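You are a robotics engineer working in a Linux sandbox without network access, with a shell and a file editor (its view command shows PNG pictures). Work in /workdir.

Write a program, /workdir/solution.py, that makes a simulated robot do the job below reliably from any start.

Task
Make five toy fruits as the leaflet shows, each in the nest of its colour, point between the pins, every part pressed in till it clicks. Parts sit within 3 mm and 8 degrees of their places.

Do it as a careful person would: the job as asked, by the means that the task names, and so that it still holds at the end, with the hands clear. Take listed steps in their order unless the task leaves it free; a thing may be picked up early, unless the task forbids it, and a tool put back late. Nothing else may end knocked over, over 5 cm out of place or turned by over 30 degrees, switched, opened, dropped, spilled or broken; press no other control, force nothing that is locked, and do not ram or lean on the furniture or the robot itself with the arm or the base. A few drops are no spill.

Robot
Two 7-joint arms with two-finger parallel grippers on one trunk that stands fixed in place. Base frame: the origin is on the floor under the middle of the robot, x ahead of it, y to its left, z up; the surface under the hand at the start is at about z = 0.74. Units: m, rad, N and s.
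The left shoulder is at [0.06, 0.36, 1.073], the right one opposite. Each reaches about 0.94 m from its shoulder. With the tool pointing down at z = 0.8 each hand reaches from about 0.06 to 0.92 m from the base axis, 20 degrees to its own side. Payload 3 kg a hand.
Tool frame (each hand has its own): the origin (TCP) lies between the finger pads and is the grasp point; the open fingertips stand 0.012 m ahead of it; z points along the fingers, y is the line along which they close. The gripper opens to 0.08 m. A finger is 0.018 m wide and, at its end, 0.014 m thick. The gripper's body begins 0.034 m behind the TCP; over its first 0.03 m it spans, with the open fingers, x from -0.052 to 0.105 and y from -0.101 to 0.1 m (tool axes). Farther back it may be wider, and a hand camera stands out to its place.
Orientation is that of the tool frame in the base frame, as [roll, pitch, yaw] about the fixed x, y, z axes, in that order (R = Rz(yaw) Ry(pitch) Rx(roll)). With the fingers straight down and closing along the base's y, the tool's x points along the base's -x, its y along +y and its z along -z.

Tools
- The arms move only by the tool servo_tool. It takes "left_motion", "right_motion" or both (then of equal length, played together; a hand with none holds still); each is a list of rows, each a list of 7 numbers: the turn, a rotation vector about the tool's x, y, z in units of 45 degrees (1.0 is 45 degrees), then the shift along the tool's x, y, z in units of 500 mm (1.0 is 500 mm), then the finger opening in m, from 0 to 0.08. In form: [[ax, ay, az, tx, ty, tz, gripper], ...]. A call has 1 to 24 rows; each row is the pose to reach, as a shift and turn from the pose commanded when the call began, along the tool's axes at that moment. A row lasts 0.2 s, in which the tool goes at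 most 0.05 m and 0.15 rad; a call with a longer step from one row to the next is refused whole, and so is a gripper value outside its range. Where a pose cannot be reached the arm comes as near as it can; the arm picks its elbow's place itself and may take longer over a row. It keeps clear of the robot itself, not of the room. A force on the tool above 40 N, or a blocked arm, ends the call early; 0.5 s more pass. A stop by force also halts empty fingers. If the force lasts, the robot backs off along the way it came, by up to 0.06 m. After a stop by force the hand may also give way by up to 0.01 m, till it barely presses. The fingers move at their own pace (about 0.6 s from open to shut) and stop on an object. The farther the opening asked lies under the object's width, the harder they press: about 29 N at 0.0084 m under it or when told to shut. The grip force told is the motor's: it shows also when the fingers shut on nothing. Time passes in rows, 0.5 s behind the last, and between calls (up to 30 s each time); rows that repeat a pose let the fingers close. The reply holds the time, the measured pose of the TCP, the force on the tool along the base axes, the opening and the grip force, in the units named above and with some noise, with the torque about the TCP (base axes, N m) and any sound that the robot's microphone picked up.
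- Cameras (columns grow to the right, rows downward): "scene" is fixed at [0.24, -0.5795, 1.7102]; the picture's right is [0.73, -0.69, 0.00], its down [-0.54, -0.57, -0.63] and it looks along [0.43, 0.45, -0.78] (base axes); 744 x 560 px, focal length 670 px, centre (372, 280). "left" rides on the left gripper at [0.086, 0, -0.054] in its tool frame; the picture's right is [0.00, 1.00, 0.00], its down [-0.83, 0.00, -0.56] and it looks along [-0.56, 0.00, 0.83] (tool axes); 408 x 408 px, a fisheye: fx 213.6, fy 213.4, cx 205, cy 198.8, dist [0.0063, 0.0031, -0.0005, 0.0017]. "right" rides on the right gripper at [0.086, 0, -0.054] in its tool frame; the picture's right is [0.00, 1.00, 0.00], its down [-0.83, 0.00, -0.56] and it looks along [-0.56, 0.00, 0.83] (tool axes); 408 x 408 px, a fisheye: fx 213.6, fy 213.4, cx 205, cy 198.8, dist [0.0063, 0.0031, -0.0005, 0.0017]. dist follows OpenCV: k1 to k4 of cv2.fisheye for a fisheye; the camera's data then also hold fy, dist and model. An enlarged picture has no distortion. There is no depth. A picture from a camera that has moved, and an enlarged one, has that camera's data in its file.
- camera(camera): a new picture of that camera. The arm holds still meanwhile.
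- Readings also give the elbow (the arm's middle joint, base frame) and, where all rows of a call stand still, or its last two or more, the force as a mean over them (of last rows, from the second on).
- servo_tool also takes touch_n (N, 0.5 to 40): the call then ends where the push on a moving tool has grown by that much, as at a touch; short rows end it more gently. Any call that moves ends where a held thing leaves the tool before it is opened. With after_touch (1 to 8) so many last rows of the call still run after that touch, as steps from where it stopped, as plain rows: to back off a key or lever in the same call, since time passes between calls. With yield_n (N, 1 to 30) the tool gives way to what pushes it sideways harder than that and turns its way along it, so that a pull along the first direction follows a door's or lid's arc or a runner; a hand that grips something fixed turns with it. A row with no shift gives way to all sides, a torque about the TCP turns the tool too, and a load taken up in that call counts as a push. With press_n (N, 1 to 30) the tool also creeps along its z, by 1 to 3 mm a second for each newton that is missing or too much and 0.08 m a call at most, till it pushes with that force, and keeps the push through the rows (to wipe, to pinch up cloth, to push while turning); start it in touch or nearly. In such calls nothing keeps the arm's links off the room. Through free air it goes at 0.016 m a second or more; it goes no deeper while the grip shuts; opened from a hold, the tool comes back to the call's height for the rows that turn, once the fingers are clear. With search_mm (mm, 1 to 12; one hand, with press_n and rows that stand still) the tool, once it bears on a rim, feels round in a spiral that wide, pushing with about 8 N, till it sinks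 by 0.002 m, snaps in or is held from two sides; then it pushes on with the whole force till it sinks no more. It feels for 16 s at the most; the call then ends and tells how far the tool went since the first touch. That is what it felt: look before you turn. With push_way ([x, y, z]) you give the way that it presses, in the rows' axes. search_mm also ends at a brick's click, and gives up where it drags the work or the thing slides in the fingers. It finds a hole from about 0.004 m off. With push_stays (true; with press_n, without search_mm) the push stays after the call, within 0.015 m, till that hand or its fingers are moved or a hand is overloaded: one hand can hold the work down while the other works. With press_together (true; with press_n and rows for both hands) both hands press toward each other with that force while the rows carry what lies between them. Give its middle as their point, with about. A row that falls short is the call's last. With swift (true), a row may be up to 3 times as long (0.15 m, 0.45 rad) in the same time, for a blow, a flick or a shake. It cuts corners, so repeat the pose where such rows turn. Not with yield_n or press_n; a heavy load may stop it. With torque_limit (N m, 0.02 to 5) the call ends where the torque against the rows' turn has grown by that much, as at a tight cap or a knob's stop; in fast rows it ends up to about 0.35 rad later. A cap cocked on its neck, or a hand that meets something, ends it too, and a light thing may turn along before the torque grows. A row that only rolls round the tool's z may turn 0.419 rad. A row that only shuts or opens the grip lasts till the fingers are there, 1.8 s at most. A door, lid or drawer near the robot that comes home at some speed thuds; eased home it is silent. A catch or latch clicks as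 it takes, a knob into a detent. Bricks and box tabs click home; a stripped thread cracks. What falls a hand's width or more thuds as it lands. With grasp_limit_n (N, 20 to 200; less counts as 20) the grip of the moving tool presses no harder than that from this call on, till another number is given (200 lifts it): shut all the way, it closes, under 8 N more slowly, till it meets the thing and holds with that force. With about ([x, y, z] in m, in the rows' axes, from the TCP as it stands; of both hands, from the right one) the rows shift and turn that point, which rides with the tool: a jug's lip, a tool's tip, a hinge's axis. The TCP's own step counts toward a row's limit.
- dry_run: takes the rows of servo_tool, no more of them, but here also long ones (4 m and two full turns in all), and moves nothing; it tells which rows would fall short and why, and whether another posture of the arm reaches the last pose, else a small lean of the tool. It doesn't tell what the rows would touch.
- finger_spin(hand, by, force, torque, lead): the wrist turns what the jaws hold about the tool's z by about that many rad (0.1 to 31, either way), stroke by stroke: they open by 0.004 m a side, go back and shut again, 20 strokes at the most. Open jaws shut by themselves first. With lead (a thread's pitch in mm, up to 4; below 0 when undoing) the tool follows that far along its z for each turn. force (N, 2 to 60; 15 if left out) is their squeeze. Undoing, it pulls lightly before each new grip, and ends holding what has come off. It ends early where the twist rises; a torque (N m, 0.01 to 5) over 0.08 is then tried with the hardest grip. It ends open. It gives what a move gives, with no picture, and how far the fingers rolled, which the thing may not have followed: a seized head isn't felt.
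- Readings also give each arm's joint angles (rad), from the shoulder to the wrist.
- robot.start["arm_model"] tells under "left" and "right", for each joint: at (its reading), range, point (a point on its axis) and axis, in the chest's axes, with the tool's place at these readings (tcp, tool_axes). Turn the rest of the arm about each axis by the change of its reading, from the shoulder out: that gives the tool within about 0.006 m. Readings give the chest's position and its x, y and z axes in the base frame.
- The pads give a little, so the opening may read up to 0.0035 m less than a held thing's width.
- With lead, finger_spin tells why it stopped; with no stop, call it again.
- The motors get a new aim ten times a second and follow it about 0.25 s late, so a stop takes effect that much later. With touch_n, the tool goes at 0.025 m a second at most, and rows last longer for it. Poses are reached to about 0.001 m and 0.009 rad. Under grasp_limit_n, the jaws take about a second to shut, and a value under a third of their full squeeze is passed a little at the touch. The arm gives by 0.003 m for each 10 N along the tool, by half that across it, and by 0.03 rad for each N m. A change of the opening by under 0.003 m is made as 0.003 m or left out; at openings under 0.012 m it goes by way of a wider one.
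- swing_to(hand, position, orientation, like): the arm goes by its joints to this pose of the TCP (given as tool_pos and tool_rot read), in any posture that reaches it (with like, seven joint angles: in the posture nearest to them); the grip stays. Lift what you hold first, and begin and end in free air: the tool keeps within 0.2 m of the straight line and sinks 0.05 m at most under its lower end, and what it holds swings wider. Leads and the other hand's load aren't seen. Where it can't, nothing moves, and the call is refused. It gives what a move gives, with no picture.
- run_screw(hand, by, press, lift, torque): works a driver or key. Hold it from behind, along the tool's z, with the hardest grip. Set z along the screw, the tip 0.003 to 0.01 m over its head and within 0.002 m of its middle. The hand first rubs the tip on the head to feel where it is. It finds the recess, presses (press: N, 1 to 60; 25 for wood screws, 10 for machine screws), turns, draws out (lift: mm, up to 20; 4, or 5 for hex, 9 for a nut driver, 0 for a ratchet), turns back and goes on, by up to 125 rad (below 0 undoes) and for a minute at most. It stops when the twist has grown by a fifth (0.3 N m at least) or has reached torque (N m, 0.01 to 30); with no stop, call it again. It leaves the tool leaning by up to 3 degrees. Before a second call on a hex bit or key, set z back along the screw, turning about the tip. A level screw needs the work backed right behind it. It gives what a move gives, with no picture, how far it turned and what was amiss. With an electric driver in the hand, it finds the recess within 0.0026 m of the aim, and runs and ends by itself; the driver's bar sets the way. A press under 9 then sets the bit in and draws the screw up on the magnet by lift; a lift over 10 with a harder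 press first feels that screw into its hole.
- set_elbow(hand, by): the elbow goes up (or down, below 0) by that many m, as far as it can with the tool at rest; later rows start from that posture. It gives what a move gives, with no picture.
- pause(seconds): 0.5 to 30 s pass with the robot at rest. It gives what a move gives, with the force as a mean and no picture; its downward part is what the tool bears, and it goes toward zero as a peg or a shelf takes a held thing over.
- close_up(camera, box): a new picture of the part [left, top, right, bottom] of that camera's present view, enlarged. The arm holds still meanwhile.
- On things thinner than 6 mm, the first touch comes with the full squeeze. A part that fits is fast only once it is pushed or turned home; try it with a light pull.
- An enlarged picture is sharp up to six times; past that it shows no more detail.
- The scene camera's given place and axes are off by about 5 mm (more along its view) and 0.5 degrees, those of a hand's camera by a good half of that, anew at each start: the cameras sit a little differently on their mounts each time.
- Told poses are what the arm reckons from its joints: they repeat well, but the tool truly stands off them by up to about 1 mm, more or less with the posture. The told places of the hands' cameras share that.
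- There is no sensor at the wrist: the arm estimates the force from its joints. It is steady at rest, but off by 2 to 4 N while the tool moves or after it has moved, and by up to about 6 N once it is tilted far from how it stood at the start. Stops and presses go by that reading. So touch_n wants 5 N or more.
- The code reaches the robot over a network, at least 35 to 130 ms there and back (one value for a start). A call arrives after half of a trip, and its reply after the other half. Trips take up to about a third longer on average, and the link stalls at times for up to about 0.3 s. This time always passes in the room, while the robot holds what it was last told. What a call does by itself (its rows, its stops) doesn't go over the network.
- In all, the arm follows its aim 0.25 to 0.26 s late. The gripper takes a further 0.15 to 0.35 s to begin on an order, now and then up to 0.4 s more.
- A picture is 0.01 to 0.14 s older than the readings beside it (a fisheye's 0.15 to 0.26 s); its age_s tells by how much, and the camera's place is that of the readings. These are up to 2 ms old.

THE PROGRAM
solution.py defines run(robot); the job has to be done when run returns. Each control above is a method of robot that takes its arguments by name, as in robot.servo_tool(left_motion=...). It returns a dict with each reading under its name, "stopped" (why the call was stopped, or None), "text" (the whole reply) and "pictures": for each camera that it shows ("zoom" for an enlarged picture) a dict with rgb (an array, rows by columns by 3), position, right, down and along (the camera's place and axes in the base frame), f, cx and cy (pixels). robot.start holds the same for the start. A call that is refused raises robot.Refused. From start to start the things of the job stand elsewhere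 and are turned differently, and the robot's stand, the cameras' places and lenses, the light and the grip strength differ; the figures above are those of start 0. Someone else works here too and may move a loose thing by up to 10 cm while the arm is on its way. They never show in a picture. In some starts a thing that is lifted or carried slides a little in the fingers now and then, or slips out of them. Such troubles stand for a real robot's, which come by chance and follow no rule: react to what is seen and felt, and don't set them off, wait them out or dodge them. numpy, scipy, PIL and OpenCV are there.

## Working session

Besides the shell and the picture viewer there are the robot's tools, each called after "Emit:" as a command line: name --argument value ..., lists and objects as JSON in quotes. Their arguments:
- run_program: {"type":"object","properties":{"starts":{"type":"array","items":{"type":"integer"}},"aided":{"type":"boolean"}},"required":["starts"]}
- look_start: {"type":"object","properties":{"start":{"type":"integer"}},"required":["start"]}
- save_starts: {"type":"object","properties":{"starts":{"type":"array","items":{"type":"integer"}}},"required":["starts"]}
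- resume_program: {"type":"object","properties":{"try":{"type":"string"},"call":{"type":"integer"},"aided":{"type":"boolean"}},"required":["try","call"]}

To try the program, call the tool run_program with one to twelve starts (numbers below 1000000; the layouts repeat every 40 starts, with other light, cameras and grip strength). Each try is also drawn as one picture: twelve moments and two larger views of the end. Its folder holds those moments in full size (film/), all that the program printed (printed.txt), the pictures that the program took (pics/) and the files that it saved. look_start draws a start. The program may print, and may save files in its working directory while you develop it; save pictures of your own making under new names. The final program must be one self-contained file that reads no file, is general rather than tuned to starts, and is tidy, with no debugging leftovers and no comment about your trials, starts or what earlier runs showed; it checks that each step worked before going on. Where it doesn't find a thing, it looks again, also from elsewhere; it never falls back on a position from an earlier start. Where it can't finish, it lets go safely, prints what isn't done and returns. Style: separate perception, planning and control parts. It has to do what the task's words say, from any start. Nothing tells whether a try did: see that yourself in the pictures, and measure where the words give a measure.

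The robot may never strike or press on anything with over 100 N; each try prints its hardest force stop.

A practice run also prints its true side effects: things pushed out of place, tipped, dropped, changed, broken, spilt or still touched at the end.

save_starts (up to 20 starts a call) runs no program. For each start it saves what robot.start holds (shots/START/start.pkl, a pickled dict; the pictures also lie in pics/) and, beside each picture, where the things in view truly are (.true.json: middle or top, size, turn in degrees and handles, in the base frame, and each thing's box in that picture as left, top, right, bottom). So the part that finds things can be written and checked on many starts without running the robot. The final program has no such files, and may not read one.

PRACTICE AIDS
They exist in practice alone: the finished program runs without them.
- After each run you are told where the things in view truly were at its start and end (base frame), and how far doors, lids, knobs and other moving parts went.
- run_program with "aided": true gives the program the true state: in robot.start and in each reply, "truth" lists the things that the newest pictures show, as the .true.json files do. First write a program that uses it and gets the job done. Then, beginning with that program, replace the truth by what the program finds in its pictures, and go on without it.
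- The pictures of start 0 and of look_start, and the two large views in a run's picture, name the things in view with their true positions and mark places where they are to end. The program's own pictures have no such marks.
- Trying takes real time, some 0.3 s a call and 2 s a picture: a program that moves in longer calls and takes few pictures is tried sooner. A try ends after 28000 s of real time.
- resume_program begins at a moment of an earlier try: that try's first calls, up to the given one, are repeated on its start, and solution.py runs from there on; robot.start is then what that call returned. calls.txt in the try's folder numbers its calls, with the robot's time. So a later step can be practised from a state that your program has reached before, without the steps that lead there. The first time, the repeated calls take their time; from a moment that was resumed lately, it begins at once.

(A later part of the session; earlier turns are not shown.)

```bash
cd /workdir && cat src/p4*.py src/p5*.py
```

```text
# ---------------------------------------------------------------------------------------
# Control
# ---------------------------------------------------------------------------------------

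EMPTY_GRIP = 1.5 * MM
# Postures with the elbow up and so away from the walls: the tool pointing down, or level and inward.
POSTURE_DOWN, POSTURE_LEVEL = [0, 0, 0, 2, 0, 1, 0], [0, 0.3, 0, 2.3, 1.7, 1.5, -0.8]


class Trouble(Exception):
    """A step did not work out; the job looks again and tries anew."""


class Link:
    """Calls to the robot, with its latest readings and a count of the joints that were heard to close."""

    def __init__(self, robot):
        self.robot = robot
        self.readings = robot.start
        self.clicks = 0

    def call(self, name, **arguments):
        try:
            reply = getattr(self.robot, name)(**arguments)
        except self.robot.Refused as refusal:
            raise Trouble(f"{name} was refused: {refusal}") from refusal
        if "left_tool_pos" in reply:
            self.readings = reply
        sounds = " ".join(line for line in reply["text"].splitlines() if line.startswith("heard"))
        self.clicks += sounds.count("snap") + sounds.count("click") - sounds.count("pop")
        return reply


class Hand:
    """One gripper with its camera."""

    def __init__(self, link, side):
        self.link, self.side = link, side
        self.arm = Arm(link.robot.start, side)
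        self.jaws = float(np.clip(self.opening, 0, 0.08))
        self.mount = CAMERA_MOUNT
        self.white = np.ones(3, np.float32)
        self.load = None                # the part that it holds
        self.grasp = None               # how that part was taken
        self.grip = None                # its pose in the tool's frame

    @property
    def pose(self):
        readings = self.link.readings
        return rigid(readings[self.side + "_tool_pos"],
                     Rotation.from_euler("xyz", readings[self.side + "_tool_rot"]).as_matrix())

    @property
    def opening(self):
        return self.link.readings[self.side + "_opening"]

    @property
    def twisted(self):
        """Whether the elbow has wandered to the side, which costs the wrist its range."""
        return abs(self.link.readings[self.side + "_joint angles"][2]) > 0.9

    def swing(self, goal=None):
        """Draw back into free air and go from there by the joints, to arrive with the elbow up.
        Without a goal the tool stays in that place."""
        x, y, z = self.pose[:3, 3]
        if z < 0.95:
            for place in (x, y, z + 0.05), (min(x, 0.55), y, 0.97):
                self.follow(self.arm.between(self.pose, rigid(place, self.pose[:3, :3])))
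        goal = self.pose if goal is None else goal
        self.link.call("swing_to", hand=self.side, position=goal[:3, 3].tolist(),
                       orientation=Rotation.from_matrix(goal[:3, :3]).as_euler("xyz").tolist(),
                       like=POSTURE_LEVEL if lies_level(goal) else POSTURE_DOWN)

    def play(self, steps, **options):
        """Play rows given as poses in the tool's present frame; return why they stopped, if so."""
        rows = [[*map(float, np.r_[rotation_vector(step) / 45, step[:3, 3] / 0.5]), self.jaws]
                for step in steps]
        stopped = self.link.call("servo_tool", **{self.side + "_motion": rows}, **options)["stopped"]
        if self.load is not None and self.opening < EMPTY_GRIP:
            raise Trouble(f"the {self.load} slipped out of the fingers")
        return stopped

    def follow(self, poses):
        poses = poses + poses[-1:] * 2
        for first in range(0, len(poses), 16):
            here = inverse(self.pose)
            stopped = self.play([here @ pose for pose in poses[first:first + 16]])
            if stopped:
                raise Trouble(f"the {self.side} arm {stopped}")

    def move(self, *corners, exact=False):
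        """Go by straight lines; an exact move then takes out what the arm fell short by."""
        legs = zip((self.pose,) + corners, corners)
        self.follow([pose for start, end in legs for pose in self.arm.between(start, end)])
        goal = corners[-1]
        for _ in range(2):
            if distance(self.pose, goal) > (0.35 * MM if exact else 5 * MM):
                self.follow(self.arm.between(self.pose, goal))
        if distance(self.pose, goal) > (2.5 * MM if exact else 20 * MM):
            raise Trouble(f"the {self.side} arm fell short")

    def feel_toward(self, goal, force=7):
        """Go ever more slowly toward a pose until it is reached; return whether the hand touched."""
        step = inverse(self.pose) @ goal
        way = np.r_[step[:3, 3] / MM, rotation_vector(step)]
        shares = 1 - np.linspace(1, 0, 21)[1:] ** 2.2
        return bool(self.play([twist(share * way) for share in shares], touch_n=force))

    def rise(self, height):
        self.move(shift(z=height) @ self.pose)

    def back_off(self, length):
        """Draw back along the fingers; return whether something held on to the hand."""
        return self.feel_toward(self.pose @ shift(z=-length), force=15)

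    def set_jaws(self, opening):
        if opening != self.jaws:
            self.jaws = float(min(opening, 0.08))
            self.play([np.eye(4)] * 3)

    def take(self, part, pose, grasp):
        """Shut the fingers on a part that lies at pose."""
        grip, width = inverse(self.pose) @ pose, grasp.hold.width
        self.set_jaws(0.0)
        if not -6 * MM < self.opening - width < 3 * MM:
            self.set_jaws(width + 7 * MM)
            raise Trouble(f"the fingers missed the {part}")
        self.load, self.grasp, self.grip = part, grasp, grip

    def feels_something(self):
        """Shut the fingers; return whether anything is between them."""
        self.set_jaws(0.0)
        return self.opening >= EMPTY_GRIP

    def release(self, gap=7 * MM):
        """Open the fingers a little; return the part that they held."""
        part, self.load = self.load, None
        self.set_jaws(self.opening + gap)
        return part

    def push_down(self):
        """Push straight down, harder and harder until something clicks."""
        clicks = self.link.clicks
        for force in (16, 23, 30):
            if self.link.clicks <= clicks:
                down = [float(-component) for component in self.pose[2, :3]]
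                self.play([np.eye(4)] * 10, press_n=force, push_way=down)

    def look(self, point, radius):
        """An enlarged picture of what lies within a radius of a point."""
        camera = self.pose @ self.mount
        lens = self.link.robot.start["pictures"][self.side]
        size = np.array(lens["rgb"].shape[1::-1])
        local = transform(inverse(camera), point)
        off_axis = np.arctan2(np.hypot(*local[:2]), local[2])
        middle = unit(local[:2]) * off_axis * lens["f"] + [lens["cx"], lens["cy"]]
        half = np.clip(np.arctan(radius / np.linalg.norm(local)) * lens["f"], 30, 140)
        middle = np.clip(middle, half, size - half)
        box = [int(round(value)) for value in (*(middle - half), *(middle + half))]
        picture = self.link.call("close_up", camera=self.side, box=box)["pictures"]["zoom"]
        fingers = [transform(self.pose, cloud) for cloud in finger_clouds(self.opening)]
        return View(picture, camera, self.white).without(fingers)

    def calibrate(self):
        """Learn the camera's tint and, from the pads that it sees, its true place on the hand."""
        picture = self.link.call("camera", camera=self.side)["pictures"][self.side]
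        self.white = white_balance(picture["rgb"][40:230, 60:350])
        views = [self.look(transform(self.pose, np.array([0, side * (self.opening / 2 + 0.005), 0.003])),
                           0.02) for side in (-1, 1)]
        for view in views:
            view.pose, view.blind = CAMERA_MOUNT, 0 * view.blind
        fit = calibrate_mount(views, self.opening)
        if fit.quality > 0.6:
            self.mount = fit.pose
        return fit.quality > 0.6


# ---------------------------------------------------------------------------------------
# The job: perception, planning and control put together
# ---------------------------------------------------------------------------------------

PATIENCE = 16       # moves spent on a step before it is put off, and again before it is given up
# Places from which the table is searched, group by group.
VANTAGES = [[(0.58, -0.3, 1.0), (0.58, 0.15, 1.0)]]
VANTAGES += [[(x, y, 0.94)] for x in (0.68, 0.48) for y in (-0.1, -0.42, 0.25)]
# Where on a lying part the fingertips press, and how far apart they stand for it.
FINGERTIP_PRESS = {"back": (shift(z=0.8 * MM), 0.018), "sprig": (shift(4.4 * MM, 0, 3.3 * MM), 0.0),
                   "face": (shift(z=16.8 * MM), 0.0)}


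class Job:
    """Makes one move at a time, and looks again before the next."""

    def __init__(self, robot):
        self.link = Link(robot)
        self.hands = {side: Hand(self.link, side) for side in ("left", "right")}
        self.arms = {side: hand.arm for side, hand in self.hands.items()}
        self.world = World()
        self.active = None

    @property
    def new_joints(self):
        """How many more joints were heard to close than are on record; below 0 after one has popped."""
        return self.link.clicks - self.world.joints()

    # Moving about

    def travel(self, hand, goal):
        """Go to a pose by a way that clears the things on the table."""
        if lies_level(goal) != lies_level(hand.pose):
            station = shift(0.5, 0.45 * hand.arm.shoulder[1], 1.0) @ HAND_DOWN
            if lies_level(goal):
                self.travel(hand, station)
            hand.swing(rigid(station[:3, 3], goal[:3, :3]) if lies_level(goal) else station)
        obstacles = self.world.obstacles([each.load for each in self.hands.values()])
        hand.move(*route(hand.arm, hand.pose, goal, hand.opening, obstacles))

    def park(self, hand):
        home = shift(0.42, 1.25 * hand.arm.shoulder[1], 1.0) @ HAND_DOWN
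        if distance(hand.pose, home) > 0.03:
            self.travel(hand, home)
        if hand.twisted:
            hand.swing()

    def take_hand(self, side):
        """Give one hand the table, with the other out of its way."""
        for hand in self.hands.values():
            if hand.side != side or (hand.twisted and hand.load is None):
                self.park(hand)
        self.active = side
        return self.hands[side]

    def nearest_hand(self, tool):
        """The hand that takes a pose with ease, the one at work if it can."""
        return self.take_hand(max(self.arms, key=lambda side: min(self.arms[side].reserve(tool), 0.02)
                                  + 0.01 * (side == self.active)))

    # Finding things

    def scan(self, place):
        """Pictures of the table round a place, from above it."""
        hand = self.take_hand("left" if place[1] > 0 else "right")
        hand.set_jaws(0.08)
        self.travel(hand, shift(*place) @ HAND_DOWN)
        camera = (hand.pose @ hand.mount)[:3, 3]
        tiles = camera + grid([0.12, 0.75], [-0.58, 0, 0.58], [-1]) * (camera[2] - PART_Z)
        return hand, [hand.look(tile, 0.45 * np.linalg.norm(tile - camera)) for tile in tiles]

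    def calibrate_cameras(self):
        for hand in self.hands.values():
            hand.set_jaws(0.08)
            self.park(hand)
        for side, hand in self.hands.items():
            for x in (0.42, 0.34, 0.5):
                self.travel(hand, shift(x, 0.7 * hand.arm.shoulder[1], 0.92) @ HAND_DOWN)
                if hand.calibrate():
                    break
            else:
                raise Trouble(f"the {side} camera does not show the finger pads")

    def locate_leaflet(self):
        hand = self.take_hand("right")
        target = np.array([0.92, -0.1, TABLE_Z + 0.08])
        views = []
        for y in (0.02, -0.26):
            yaw = np.degrees(np.arctan2(target[1] - y, 0.42))
            self.travel(hand, shift(0.52, y, 1.02) @ turn("z", yaw) @ turn("y", -28) @ HAND_DOWN)
            views.append(hand.look(target, 0.4))
        fit = find_leaflet(views)
        if fit.quality > 0.15:
            self.world.leaflet = fit.pose

    def locate_jig(self):
        for place in itertools.chain(*VANTAGES):
            guess = rough_jig(self.scan(place)[1])
            above = shift(*np.clip(guess[:2, 3], -0.45, 0.68), 0.95) @ HAND_DOWN
            hand = self.nearest_hand(above)
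            self.travel(hand, above)
            view = hand.look(guess[:3, 3], 0.19)
            fit = fit_jig(view, guess, 6)
            colours = label_colours(view, fit.pose)
            if fit.quality > FAIR_FIT and len(set(colours)) == len(colours):
                self.world.jig = fit.pose
                self.world.nests = [Nest(*pair, {}) for pair in zip(colours, LABEL_OFFSETS)]
                return
        raise Trouble("the jig was not found")

    def glimpse(self, place, sightings, patches):
        """Scan from a place; add the parts that lie level to sightings, other colour to patches."""
        world = self.world
        hand, views = self.scan(place)
        for colour, seen in sightings.items():
            seated = [part for part in world.parts if part.seated]
            hidden = world.lookalikes(colour, seated, 4 * MM)
            tried = []
            for spot in (spot for view in views for spot in coloured_spots(view.without(hidden), colour)):
                known = tried + [fit.pose[:3, 3] for _, fit in seen]
                if not on_table(spot) or any(np.linalg.norm(spot - other) < 0.022 for other in known):
                    continue
                tried.append(spot)
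                kind, fit = identify(hand.look(spot, 0.045).without(hidden), colour, spot)
                if fit.quality < GOOD_FIT or not on_table(fit.pose[:3, 3]):
                    patches[colour].append((fit.quality, spot))
                elif all(distance(fit.pose, other.pose) > 0.012 for _, other in seen):
                    seen.append((kind, fit))

    def survey(self, needed):
        """Find the loose parts anew, from more and more places until the needed ones are there."""
        world = self.world
        sightings = {colour: [] for colour in COLOURS if world.loose(colour)}
        inspected = []
        for places in VANTAGES:
            patches = {colour: [] for colour in sightings}
            for place in places:
                self.glimpse(place, sightings, patches)
            for colour, seen in sightings.items():
                world.assign(colour, seen)
            for part in needed:
                if part.missing and self.search(part, patches[part.colour], inspected):
                    sightings[part.colour].append((part.kind, Fit(part.pose, 1.0)))
            if not any(part.missing for part in needed):
                return
        # A part that shows clearly nowhere is half hidden, as a sprig is that stands in a shell.
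< truncated lines 326-351 >
...stacles) for side, arm in self.arms.items()}
        hand = self.take_hand(max(looks, key=lambda side: looks[side][0] + 0.1 * (side == self.active)))
        hand.set_jaws(0.08)
        views = []
        for tool in looks[hand.side][1]:
            self.travel(hand, tool)
            views.append(self.look_at(hand, part, spot, 0.05))
        fit = find_tumbled(views, part.kind, part.colour, spot) if views else Fit(None, 0.0)
        if part.kind == "face" and fit.quality > 0 and self.world.on_its_back(part, fit.pose, 3 * MM):
            fit = find_level(views, part.kind, part.colour, fit.pose[:3, 3])
        part.hidden = fit.quality >= POOR_FIT and not part.missing and agree(fit.pose, part.pose)
        part.missing, part.stray = not (part.hidden or fit.quality >= FAIR_FIT), False
        if not part.missing:
            part.seen_at(fit.pose)
        return fit

    def confirm(self, hand, part):
        """Measure a loose part anew from close by; it is a stray unless it lies much as expected."""
        view = self.look_at(hand, part, part.pose[:3, 3], 0.038)
        fit = find_part([view], part.kind, part.colour, around(part.pose, [0], [-20, 20]), 0.02,
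                        spread=(4, 4, 4, 2, 2, 10))
        if part.kind == "face" and lean(fit.pose) < 20 and self.world.on_its_back(part, fit.pose, 10 * MM):
            fit.pose = align_groove(view, fit.pose)
        clear = fit.quality >= (FAIR_FIT if agree(fit.pose, part.pose) else GOOD_FIT)
        if clear:
            part.seen_at(fit.pose)
        part.stray, part.hidden = not (clear or part.hidden), False
        return not part.stray

    def measure_seat(self, hand, kind, nest, tool):
        """Measure a seat from close by with the hand that is to use it, turned as it will be."""
        world = self.world
        if kind == "back":
            label = world.label(nest)[:3, 3]
            self.travel(hand, look_pose(tool, label + [0, 0, 0.01]))
            fit = fit_jig(hand.look(label, 0.07), world.jig, 2)
            if fit.quality > 0.45:
                world.jig = fit.pose
        else:
            back = nest.parts["back"]
            self.travel(hand, look_pose(tool, back.pose[:3, 3]))
            fit = fit_nested_back(hand.look(back.pose[:3, 3], 0.032), back.colour, back.pose)
            if fit.quality > 0.5:
                back.pose = fit.pose
        return world.seat(kind, nest)

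    def check_grip(self, hand):
        """Measure how the held part sits in the fingers; only a small slide will do."""
        part, guess = hand.load, hand.pose @ hand.grip
        fit = find_held(self.look_at(hand, part, guess[:3, 3], 0.03), part.kind, part.colour, guess)
        slide = max(distance(fit.pose, guess) / (2 * MM), angle(fit.pose, guess) / 4)
        if slide > 3 or fit.quality < (FAIR_FIT if slide < 1 else GOOD_FIT):
            raise Trouble(f"the {part} has shifted in the fingers")
        hand.grip = inverse(hand.pose) @ fit.pose

    # Handling parts

    def approach(self, hand, part, tool):
        """Look at a part from behind the pose that is to take it; return whether it lies as planned."""
        planned = part.pose
        hand.set_jaws(0.06)
        self.travel(hand, look_pose(tool, planned[:3, 3]))
        seen = self.confirm(hand, part)
        return seen and distance(part.pose, planned) < 0.01 and angle(part.pose, planned) < 12

    def pick(self, hand, part, grasp):
        """Grip and lift a part that the hand has approached."""
        world = self.world
        for other in world.placed([part]):
            if not other.seated and distance(other.pose, part.pose) < 0.075:
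                self.confirm(hand, other)
        tool = grasp.tool(part.pose, world.floor(part.pose[:3, 3]) - 2 * MM)
        part.failed.append(grasp)
        hand.set_jaws(best_opening(tool, grasp.hold.width, world.obstacles([part]))[0])
        hand.move(tool @ shift(z=-0.028), exact=True)
        hand.feel_toward(tool)
        if (inverse(hand.pose) @ grasp.tool(part.pose))[2, 3] + grasp.hold.depth > FINGERTIP + 2.5 * MM:
            raise Trouble(f"the fingers met something beside the {part}")
        part.at_home = part.pressed = False
        hand.take(part, part.pose, grasp)
        hand.rise(0.035)
        part.failed.clear()
        part.shoves.clear()

    def push(self, part):
        """Shove a part that lies awkwardly aside; return whether there was room to try."""
        stroke = plan_push(self.world, self.arms, part)
        if stroke is None:
            return False
        side, start, slide = stroke
        hand, before = self.take_hand(side), part.pose
        part.shoves.append(unit(slide))
        part.stray, part.at_home = True, False
        hand.set_jaws(0.0)
        self.travel(hand, shift(z=0.04) @ start)
        hand.move(shift(z=0.02) @ start, exact=True)
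        hand.feel_toward(shift(z=-2 * MM) @ start)
        if distance(hand.pose, start) < 2.5 * MM:
            hand.move(shift(z=0.6 * MM) @ hand.pose)
            hand.feel_toward(rigid(slide) @ hand.pose, force=9)
            part.pose = rigid(0.8 * distance(hand.pose, start) * unit(slide)) @ before
            hand.move(rigid(-3 * MM * unit(slide)) @ hand.pose)
        hand.rise(0.04)
        self.inspect(part, part.pose[:3, 3])
        if distance(part.pose, before) > 8 * MM:
            part.failed.clear()
            part.shoves.clear()
        return True

    def stand_back(self, hand, part, pose):
        """Leave a part that was let go at pose, and measure how it has come to lie."""
        part.pose = pose
        hand.move(look_pose(hand.pose, pose[:3, 3]))
        hand.set_jaws(0.06)
        self.confirm(hand, part)

    def set_down(self, hand, goal=None):
        """Lay the held part on the table, by touch."""
        self.take_hand(hand.side)
        if goal is None:
            goal = plan_rest(self.world, hand.arm, hand.load, hand.grip)
        tool = goal @ inverse(hand.grip)
        self.travel(hand, shift(z=0.03) @ tool)
        hand.feel_toward(shift(z=-3 * MM) @ tool, force=6)
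        self.stand_back(hand, hand.release(), goal)

    def hand_over(self, giver, wedged=False):
        """Pass the held part to the other hand, which is returned. A leaf that is wedged in a pad
        is twisted out of it."""
        part = giver.load
        taking, meeting = plan_handover(self.world, self.arms, part, giver.grasp)
        taker = self.hands[taking.side]
        taker.set_jaws(0.07)
        self.travel(giver, meeting @ inverse(giver.grip))
        self.travel(taker, taking.tool(meeting) @ shift(z=-0.07))
        pose = giver.pose @ giver.grip
        fit = find_held(self.look_at(taker, part, pose[:3, 3], 0.035), part.kind, part.colour, pose)
        pose = fit.pose if fit.quality >= FAIR_FIT else pose
        taker.set_jaws(taking.hold.width + 0.012)
        taker.move(taking.tool(pose) @ shift(z=-0.028), exact=True)
        if taker.feel_toward(taking.tool(pose)):
            raise Trouble(f"the hands touched while passing the {part}")
        taker.take(part, pose, taking)
        giver.release(gap=0.08)
        if wedged:
            pivot = giver.pose @ shift(z=giver.grasp.hold.depth)
            wrung = pivot @ turn("y", 20 if giver.grasp.flipped else -20) @ inverse(pivot) @ giver.pose
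            giver.feel_toward(wrung, force=20)
        if giver.back_off(0.025):
            taker.release(gap=0.08)
            part.stray = True
            raise Trouble(f"the {part} sticks to the {giver.side} hand")
        giver.move(giver.pose @ shift(z=-0.06))
        return taker

    def place(self, hand, nest):
        """Lay the held part on its seat, without pressing it."""
        part = hand.load
        seat = self.measure_seat(hand, part.kind, nest, self.world.seat(part.kind, nest) @ inverse(hand.grip))
        self.check_grip(hand)
        tool = seat @ inverse(hand.grip)
        hand.move(shift(z=0.03) @ tool)
        if hand.feel_toward(shift(z=6 * MM) @ tool, force=8):
            raise Trouble(f"the {part} met something above its seat")
        for height in (6 * MM, 1 * MM):
            hand.move(shift(z=height) @ tool, exact=True)
        self.stand_back(hand, hand.release(), seat)

    def ready(self, part, nest):
        """Whether a part only wants pressing."""
        return not part.pressed and lies_in_place(part, self.world.seat(part.kind, nest), self.new_joints > 0)

    def press_home(self, part, nest):
        """Press a part that lies on its seat with the fingertips, if a last look finds it in place."""
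        seat = self.world.seat(part.kind, nest)
        hand = self.nearest_hand(seat @ HAND_DOWN)
        if not (self.approach(hand, part, seat @ HAND_DOWN) and self.ready(part, nest)):
            return
        touch, opening = FINGERTIP_PRESS[part.kind]
        tool = rigid((part.pose @ touch)[:3, 3], seat[:3, :3]) @ HAND_DOWN @ shift(z=-FINGERTIP)
        hand.set_jaws(opening)
        self.travel(hand, shift(z=0.03) @ tool)
        hand.move(shift(z=4 * MM) @ tool, exact=True)
        part.pressed = part.stray = True
        hand.push_down()
        if self.new_joints > 0:
            nest.add(part, seat)
            self.link.clicks = self.world.joints()
        hand.rise(0.035)

    def transfer(self, part, nest):
        """Take a part one move nearer to its seat."""
        for other in self.world.intruders(part, self.world.seat(part.kind, nest)):
            if not self.push(other):
                raise Trouble(f"the {other} lies in the way of the {part}")
            return
        plan = plan_transfer(self.world, self.arms, part, nest, self.active)
        if (plan is None or wants_room(part, plan, self.world.seat(part.kind, nest))) and self.push(part):
            return
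        if plan is None:
            part.stray = True
            raise Trouble(f"neither hand can take the {part}")
        hand = self.take_hand(plan.grasp.side)
        as_planned = self.approach(hand, part, plan.grasp.tool(part.pose))
        if not as_planned or self.ready(part, nest):
            return
        self.pick(hand, part, plan.grasp)
        if self.new_joints < 0:
            raise Trouble(f"a joint popped as the {part} was lifted")
        if plan.target == "seat":
            self.place(hand, nest)
        elif plan.target == "table":
            self.set_down(hand, plan.goal)
        else:
            self.set_down(self.hand_over(hand))

    def clear_hands(self):
        """After trouble: draw the hands back, and lay down or give up what they hold."""
        self.link.call("pause", seconds=1.5)
        for hand in sorted(self.hands.values(), key=lambda hand: hand.load is not None):
            part = hand.load
            if part is not None and hand.opening < EMPTY_GRIP:
                part.pose, part.missing, hand.load = hand.pose @ hand.grip, True, None
            if hand.load is not None and self.new_joints > 0:
                self.stand_back(hand, hand.release(), hand.pose @ hand.grip)
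            at_work = hand.pose[2, 3] < TRAVEL_Z - 0.02 or lies_level(hand.pose)
            if hand.load is None and at_work and hand.back_off(0.04):
                self.let_go()
                raise Trouble(f"the {hand.side} hand is caught")
            if hand.twisted:
                hand.swing()
            if hand.load is not None:
                self.set_down(hand)

    def let_go(self):
        """The last resort: open every hand that holds something."""
        for hand in self.hands.values():
            if hand.load is not None:
                hand.load.missing = True
                hand.release(gap=0.03)

    def recover(self):
        for _ in range(3):
            try:
                return self.clear_hands()
            except Trouble as trouble:
                print(f"While recovering: {trouble}")
        self.let_go()

    # Working through the leaflet

    def locate(self, part):
        """Look for a part if its place is in doubt; return whether it is known."""
        for hand in self.hands.values():
            if part.kind == "sprig" and (part.stray or part.missing) and hand.feels_something():
                hand.load = part
                taker = self.hand_over(self.take_hand(hand.side), wedged=hand.grasp.hold is not FORK_HOLD)
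                self.set_down(self.hand_over(taker) if taker.grasp.pitch else taker)
        for _ in range(3):
            if part.stray and not part.missing:
                self.inspect(part, part.pose[:3, 3])
            if part.missing:
                self.survey([part])
            if part.missing or not part.stray:
                break
        return not part.missing

    def advance(self, kind, nest):
        """Make the next move toward getting a part clicked home; return whether it was found."""
        part = self.world.part_for(kind, nest)
        if not self.locate(part):
            print(f"The {kind} of the {nest.colour} fruit was not found.")
            return False
        if self.ready(part, nest):
            self.press_home(part, nest)
        else:
            self.transfer(part, nest)
        return True

    def review(self):
        """After a joint was heard to pop, go over the topmost parts until the loose one is found."""
        for nest in self.world.nests:
            if nest.parts and self.new_joints < 0:
                part = nest.remove_top()
                self.press_home(part, nest)
                if part.pressed:
                    nest.add(part, self.world.seat(part.kind, nest))
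        self.link.clicks = max(self.link.clicks, self.world.joints())

    def work(self):
        """Find everything, then take the leaflet's steps until all are done or given up."""
        world = self.world
        self.calibrate_cameras()
        self.locate_leaflet()
        self.locate_jig()
        self.survey(world.parts)
        world.note_layout()
        moves = Counter()
        while True:
            try:
                self.review()
                steps = [step for step in world.steps() if moves[step] < 2 * PATIENCE]
                if not steps:
                    return
                step = min(steps, key=lambda step: moves[step] >= PATIENCE)
                moves[step] += 1
                if not self.advance(*step):
                    moves[step] += PATIENCE
            except Trouble as trouble:
                print(f"Trouble: {trouble}")
                self.recover()

    def finish(self):
        undone = [f"{nest.colour} {kind}" for nest in self.world.nests for kind in KINDS
                  if kind not in nest.parts]
        if self.world.nests:
            print("Not done: " + ", ".join(undone) if undone else "All five fruits are made.")
        for hand in self.hands.values():
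            self.park(hand)


def run(robot):
    job = Job(robot)
    for stage in (job.work, job.finish):
        try:
            stage()
        except Exception as error:
            print(f"Not done: {error}")
            job.recover()
```

```bash
cd /workdir && sed -n 1,340p src/p3*.py
```

```text
# ---------------------------------------------------------------------------------------
# Planning
# ---------------------------------------------------------------------------------------

KINDS = ("back", "sprig", "face")


@dataclass(eq=False)
class Part:
    """A shell or a sprig, with what is known of it."""
    kind: str
    colour: str
    pose: np.ndarray = None         # where it was last seen or left
    home: np.ndarray = None         # where it was laid out on its holder
    at_home: bool = False
    missing: bool = True            # has to be looked for
    stray: bool = False             # has to be looked at from several sides
    hidden: bool = False            # lies as expected, though a single picture did not show that
    pressed: bool = False           # has been pressed since it was last laid down
    seated: bool = False
    failed: list = field(default_factory=list)      # grasps that did not get hold of it
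    shoves: list = field(default_factory=list)      # ways in which it would not be pushed

    def __str__(self):
        return "sprig" if self.kind == "sprig" else f"{self.colour} {self.kind} shell"

    def cloud(self):
        return transform(self.pose, SHAPES[self.kind].sparse)

    def seen_at(self, pose):
        """Take a new measure; of a part that has not moved yet it also tells where its holder is."""
        self.pose = pose
        self.at_home = self.at_home and distance(pose, self.home) < 0.02 and angle(pose, self.home) < 15
        if self.at_home:
            self.home = pose


@dataclass(eq=False)
class Nest:
    colour: str
    offset: float                   # to the left of the jig's middle
    parts: dict                     # those that have clicked home, by kind

    def add(self, part, seat):
        part.pose, part.seated, part.stray, part.pressed = seat, True, False, False
        self.parts[part.kind] = part

    def remove_top(self):
        _, part = self.parts.popitem()
        part.seated = False
        return part


@dataclass
class Slab:
    """A flat, rectangular thing on the table; a tray's rim stands higher than its floor."""
    pose: np.ndarray
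    size: tuple
    floor: float
    rim: float

    def covers(self, point):
        return np.all(np.abs(transform(inverse(self.pose), point)[:2]) < np.array(self.size) / 2)

    def cloud(self):
        xs, ys = (np.linspace(-0.5, 0.5, int(length / 0.004)) * length for length in self.size)
        rim = np.vstack([grid(xs, ys[[0, -1]], [self.rim]), grid(xs[[0, -1]], ys, [self.rim])])
        floor = grid(xs[::3], ys[::3], [self.floor - 3 * MM])
        return transform(self.pose, np.vstack([rim, floor]))


def slab_under(kind, poses):
    """The tray, rest or board on which the five parts of a kind are laid out."""
    middle, sides, yaw = cv2.minAreaRect(np.float32([pose[:2, 3] / MM for pose in poses]))
    pose = shift(middle[0] * MM, middle[1] * MM, TABLE_Z) @ turn("z", yaw + 90 * (sides[0] < sides[1]))
    return Slab(pose, *HOLDER_SLABS[kind])


class World:
    """What is known of the table and the things on it."""

    def __init__(self):
        self.jig = None
        self.leaflet = None
        self.nests = []
        self.parts = [Part(kind, colour) for colour in FRUIT_COLOURS for kind in ("back", "face")]
        self.parts += [Part("sprig", "leaf") for _ in FRUIT_COLOURS]

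    def loose(self, colour):
        return [part for part in self.parts if part.colour == colour and not part.seated]

    def placed(self, without=()):
        """The parts whose places are known."""
        return [part for part in self.parts if not part.missing and part not in without]

    def joints(self):
        return sum(len(nest.parts) for nest in self.nests)

    def steps(self):
        """The steps that can be taken now, in the leaflet's order: one whole fruit, then the
        other four kind by kind."""
        return [(kind, nest) for batch in (self.nests[:1], self.nests[1:])
                for stage, kind in enumerate(KINDS) for nest in batch if len(nest.parts) == stage]

    def note_layout(self):
        """Remember where the holders stand, and order the parts from left to right."""
        for part in self.placed():
            part.home, part.at_home = part.pose, True
        self.parts.sort(key=lambda part: np.inf if part.missing else -part.pose[1, 3])

    def part_for(self, kind, nest):
        alike = [part for part in self.parts if part.kind == kind and part.colour in ("leaf", nest.colour)]
        return alike[self.nests.index(nest) if kind == "sprig" else 0]

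    def label(self, nest):
        return self.jig @ shift(y=nest.offset)

    def seat(self, kind, nest):
        """Where a part belongs; one that goes on the back shell halves that shell's turn in the nest."""
        in_nest = self.label(nest) @ NEST_FROM_LABEL
        if kind == "back":
            return in_nest
        back = nest.parts["back"].pose
        return back @ SEAT_ON_BACK[kind] @ turn("z", heading(inverse(back) @ in_nest) / 2)

    def on_its_back(self, face, pose, within):
        """Whether a face shell at pose lies on its back shell, against which its rim doesn't show."""
        return any(other.colour == face.colour and distance(other.pose @ SEAT_ON_BACK["face"], pose) < within
                   for other in self.placed([face]))

    def intruders(self, part, seat):
        """Other loose parts that lie on a part's seat or right beside it."""
        return [other for other in self.placed([part])
                if not other.seated and distance(other.pose, seat) < 0.045]

    def homes(self, *kinds):
        return [part.home for part in self.parts if part.kind in kinds and part.home is not None]

    def slabs(self):
        plate = [] if self.jig is None else [Slab(self.jig @ shift(0.04, 0, -0.012), *JIG_SLAB)]
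        return plate + [slab_under(kind, self.homes(kind)) for kind in KINDS
                        if len(self.homes(kind)) == len(FRUIT_COLOURS)]

    def floor(self, point):
        """Height of the table or of the slab under a point."""
        return TABLE_Z + max((slab.floor for slab in self.slabs() if slab.covers(point)), default=0)

    def ground(self, part):
        """Height of the floor under a part; where the part lies on it, its own underside tells best."""
        floor, underside = self.floor(part.pose[:3, 3]), part.cloud()[:, 2].min()
        return underside if underside < floor + 2 * MM else floor

    def lookalikes(self, colour, parts, margin):
        """Point clouds of what could be mistaken for a part of a colour: labels, prints, given parts."""
        clouds = [transform(self.label(nest), LABEL_CORNERS * MM)
                  for nest in self.nests if nest.colour == colour]
        clouds += [part.cloud() for part in parts if part.colour == colour]
        clouds = [cloud + margin * unit(cloud - cloud.mean(0)) for cloud in clouds]
        if self.leaflet is not None:
            prints = LEAFLET_POINTS[LEAFLET_POINTS[:, 2] > 0.03]
            clouds.append(transform(self.leaflet @ turn("y", LEAFLET_LEAN), prints))
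        return clouds

    def assign(self, colour, sightings):
        """Match what was seen of a colour with its loose parts; those that have moved are strays."""
        parts = self.loose(colour)
        costs = np.array([[0.08 * (part.kind != kind) - 0.01 * fit.quality
                           + (0.1 if part.pose is None else min(distance(part.pose, fit.pose), 0.1))
                           for kind, fit in sightings] for part in parts])
        matches = dict(zip(*linear_sum_assignment(costs.reshape(len(parts), len(sightings)))))
        for index, part in enumerate(parts):
            if index not in matches:
                part.missing = True
                continue
            kind, fit = sightings[matches[index]]
            pose = fit.pose if part.kind == kind else fit.pose @ turn("x", 180)
            if part.missing or distance(part.pose, pose) > 8 * MM or angle(part.pose, pose) > 20:
                part.stray = part.pose is not None or part.kind != kind or fit.quality < GOOD_FIT
                part.pose, part.missing, part.at_home = pose, False, False

    def obstacles(self, without=()):
        """A point cloud of everything that the hand should not touch, the table apart."""
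        clouds = [thing.cloud() for thing in self.placed(without) + self.slabs()]
        clouds += [transform(shift(*home[:2, 3], TABLE_Z) @ turn("z", heading(home)), posts)
                   for kind, posts in HOLDER_POSTS.items() for home in self.homes(kind)]
        if self.jig is not None:
            clouds.append(transform(self.jig, JIG_POINTS))
        if self.leaflet is not None:
            clouds.append(transform(self.leaflet @ turn("y", LEAFLET_LEAN), LEAFLET_POINTS))
        return np.vstack(clouds + [np.zeros((1, 3))])


def jig_points():
    """Points on the nests, their pins and the lugs that hold the plate down."""
    ring = np.radians(np.arange(0, 360, 15))
    nest = np.vstack([np.c_[17 * np.cos(ring), 17 * np.sin(ring), np.full(len(ring), -9)],
                      grid([19.6], [-10.5, 10.5], [-2])]) * MM
    lugs = grid(np.linspace(32, 56, 5), [-178, -168, 168, 178], [-7]) * MM
    return np.vstack([transform(shift(y=y) @ NEST_FROM_LABEL, nest) for y in LABEL_OFFSETS] + [lugs])


JIG_POINTS = jig_points()
JIG_SLAB = (0.098, 0.318), 0.012, 0.012
HOLDER_SLABS = {"back": ((0.21, 0.15), 0.004, 0.014), "sprig": ((0.3, 0.044), 0.004, 0.004),
                "face": ((0.208, 0.138), 0.009, 0.009)}
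HOLDER_POSTS = {"face": grid([0], [0], [0.019, 0.025, 0.031]),
                "sprig": grid(*[np.linspace(-0.0135, 0.0135, 6)] * 2, [0.01, 0.016])}
LEAFLET_POINTS = grid([-0.005], np.linspace(-0.56, 0.56, 25) * LEAFLET_SIZE[0],
                      np.linspace(0, LEAFLET_SIZE[1], 16))


def hand_boxes(opening):
    """Fingers, body, camera and wrist as boxes (pose, half sizes) in the tool's frame."""
    boxes = [(shift(0, 0, -0.067), (0.030, 0.104, 0.036)),
             (shift(-0.038, 0, -0.075), (0.017, 0.025, 0.032)),
             (CAMERA_MOUNT @ shift(z=-0.014), (0.025, 0.025, 0.018)),
             (shift(0, 0, -0.2), (0.055, 0.055, 0.11))]
    for side in (-1, 1):
        boxes += [(shift(0, side * (opening / 2 + 0.007), 0.003), (0.0085, 0.007, 0.009)),
                  (shift(0, side * (opening / 2 + 0.011), -0.007) @ turn("x", side * 27)
                   @ shift(z=-0.012), (0.0105, 0.0045, 0.014))]
    return boxes


def box_gaps(points, half):
    """How far points lie outside a box about the origin; below 0 if they are inside."""
    outside = np.abs(points) - half
    return np.linalg.norm(np.maximum(outside, 0), axis=-1) + np.minimum(outside.max(-1), 0)


def clearance(tool, opening, obstacles):
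    """The least gap between the hand and the obstacles or the table."""
    gaps = []
    for pose, half in hand_boxes(opening):
        pose = tool @ pose
        gaps.append(box_gaps(transform(inverse(pose), obstacles), half).min())
        gaps.append(pose[2, 3] - np.abs(pose[2, :3]) @ half - TABLE_Z + 3 * MM)
    return min(gaps)


class Arm:
    """The reach of one arm and the range of its last joint, from the robot's own model."""

    def __init__(self, start, side):
        model = start["arm_model"][side]
        chest = rigid(start["chest position"], np.array(start["chest axes"]).T)
        joints = transform(chest, np.array(model["point"]))
        tool = chest @ rigid(model["tcp"], np.array(model["tool_axes"]).T)
        self.side = side
        self.shoulder = joints[1]
        self.length = np.linalg.norm(joints[3] - joints[1]) + np.linalg.norm(joints[5] - joints[3])
        wrist = transform(inverse(tool), joints[5])
        self.wrist_aside, self.wrist_back = np.hypot(*wrist[:2]), wrist[2]
        sense = np.sign(model["axis"][6][2])
        self.middle_yaw = (heading(tool @ HAND_DOWN) - self.bearing(tool)
                           + sense * np.degrees(np.mean(model["range"][6]) - model["at"][6]))
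        self.yaw_range = np.degrees(np.ptp(model["range"][6])) / 2 - 10

    def bearing(self, tool):
        x, y, _ = tool[:3, 3] - self.shoulder
        return np.degrees(np.arctan2(y, x))

    def easiest_yaw(self, tool):
        """The middle of the wrist's range; a tool that lies nearly level is turned by the forearm."""
        return 0 if lies_level(tool) else self.bearing(tool) + self.middle_yaw

    def yaw(self, tool):
        """The tool's turn about the vertical, unwound the way the wrist has to make it."""
        x, y, z, w = Rotation.from_matrix((tool @ HAND_DOWN)[:3, :3]).as_quat()
        middle = self.easiest_yaw(tool)
        return middle + (np.degrees(2 * np.arctan2(z, w)) - middle + 180) % 360 - 180

    def reserve(self, tool):
        """How much farther the arm could stretch; below 0 if it cannot take the pose."""
        if abs(self.yaw(tool) - self.easiest_yaw(tool)) > self.yaw_range:
            return -1.0
        x, y, z = transform(inverse(tool), self.shoulder)
        return self.length - np.hypot(np.hypot(x, y) - self.wrist_aside, z - self.wrist_back)

    def between(self, start, end):
        """Poses from start to end, a row apart, easing in and out."""
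        yaws = self.yaw(start), self.yaw(end)
        first, last = (turn("z", -yaw) @ pose for yaw, pose in zip(yaws, (start, end)))
        swing = rotation_vector(inverse(first) @ last)
        rows = max(distance(start, end) / 0.03, (abs(yaws[1] - yaws[0]) + np.linalg.norm(swing)) / 5.4)
        shares = np.linspace(0, 1, int(rows) + 2)[1:]
        return [rigid(start[:3, 3] + s * (end - start)[:3, 3],
                      (turn("z", yaws[0] + s * (yaws[1] - yaws[0])) @ first
                       @ twist(np.r_[0, 0, 0, s * swing]))[:3, :3])
                for s in shares ** 2 * (3 - 2 * shares)]


TRAVEL_Z = TABLE_Z + 0.09
LOOK_DISTANCE = 0.058


def look_pose(tool, point):
    """The tool, turned as given, stood back so that its camera sees a point past the fingers."""
    return rigid(point, tool[:3, :3]) @ shift(z=-LOOK_DISTANCE)


def plan_looks(arm, point, obstacles):
    """Up to three poses that show a point from different sides, and how good a set they are."""
    bearing = arm.bearing(rigid(point))
    options = []
    for yaw, tilt in grid(np.arange(-140, 141, 20), [0, 15, 30, 45]):
        tool = turn("z", bearing) @ turn("y", -tilt) @ turn("z", yaw) @ HAND_DOWN
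        tool = look_pose(tool, point) @ shift(z=-0.015)
        sight = unit((tool @ CAMERA_MOUNT)[:3, 3] - point)
        if sight[2] > 0.5 and arm.reserve(tool) > 5 * MM and clearance(tool, 0.08, obstacles) > 0.012:
            options.append((tool, sight, 0.002 * (tilt + 0.5 * abs(yaw))))
    best = (-np.inf, [])
    for chosen in itertools.combinations(options, min(3, len(options))):
        tools, sights, costs = zip(*chosen) if chosen else ((), (), ())
        apart = min((np.linalg.norm(a - b) for a, b in itertools.combinations(sights, 2)), default=-1)
        if min(apart, 0.7) - sum(costs) > best[0]:
            best = (min(apart, 0.7) - sum(costs), sorted(tools, key=arm.yaw))
    return best


def route(arm, start, end, opening, obstacles):
    """Corners of a way over the things on the table, drawn back from whatever is in the way."""
    if distance(start, end) < 0.02 and angle(start, end) < 15:
        return [end]
    best = (-np.inf, None)
    for back, extra in sorted(itertools.product((0, 0.05, 0.1, 0.2), (0, 0.03, 0.07)), key=sum):
        over = [shift(z=max(0, TRAVEL_Z + extra - pose[2, 3])) @ pose for pose in (start, end)]
        corners = [start, over[0], shift(-back) @ over[0], shift(-back) @ over[1], over[1], end]
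        corners = [b for a, b in zip(corners, corners[1:]) if not np.allclose(a, b)]
        poses = [pose for a, b in zip([start] + corners, corners) for pose in arm.between(a, b)
                 if min(distance(pose, start), distance(pose, end)) > 0.015
                 or min(angle(pose, start), angle(pose, end)) > 10]
        gap = min((min(clearance(pose, opening, obstacles), 3 * arm.reserve(pose) + 0.01)
                   for pose in poses), default=1)
        if gap > 0.012:
            return corners
        best = max(best, (gap, corners), key=lambda entry: entry[0])
    return best[1]
```

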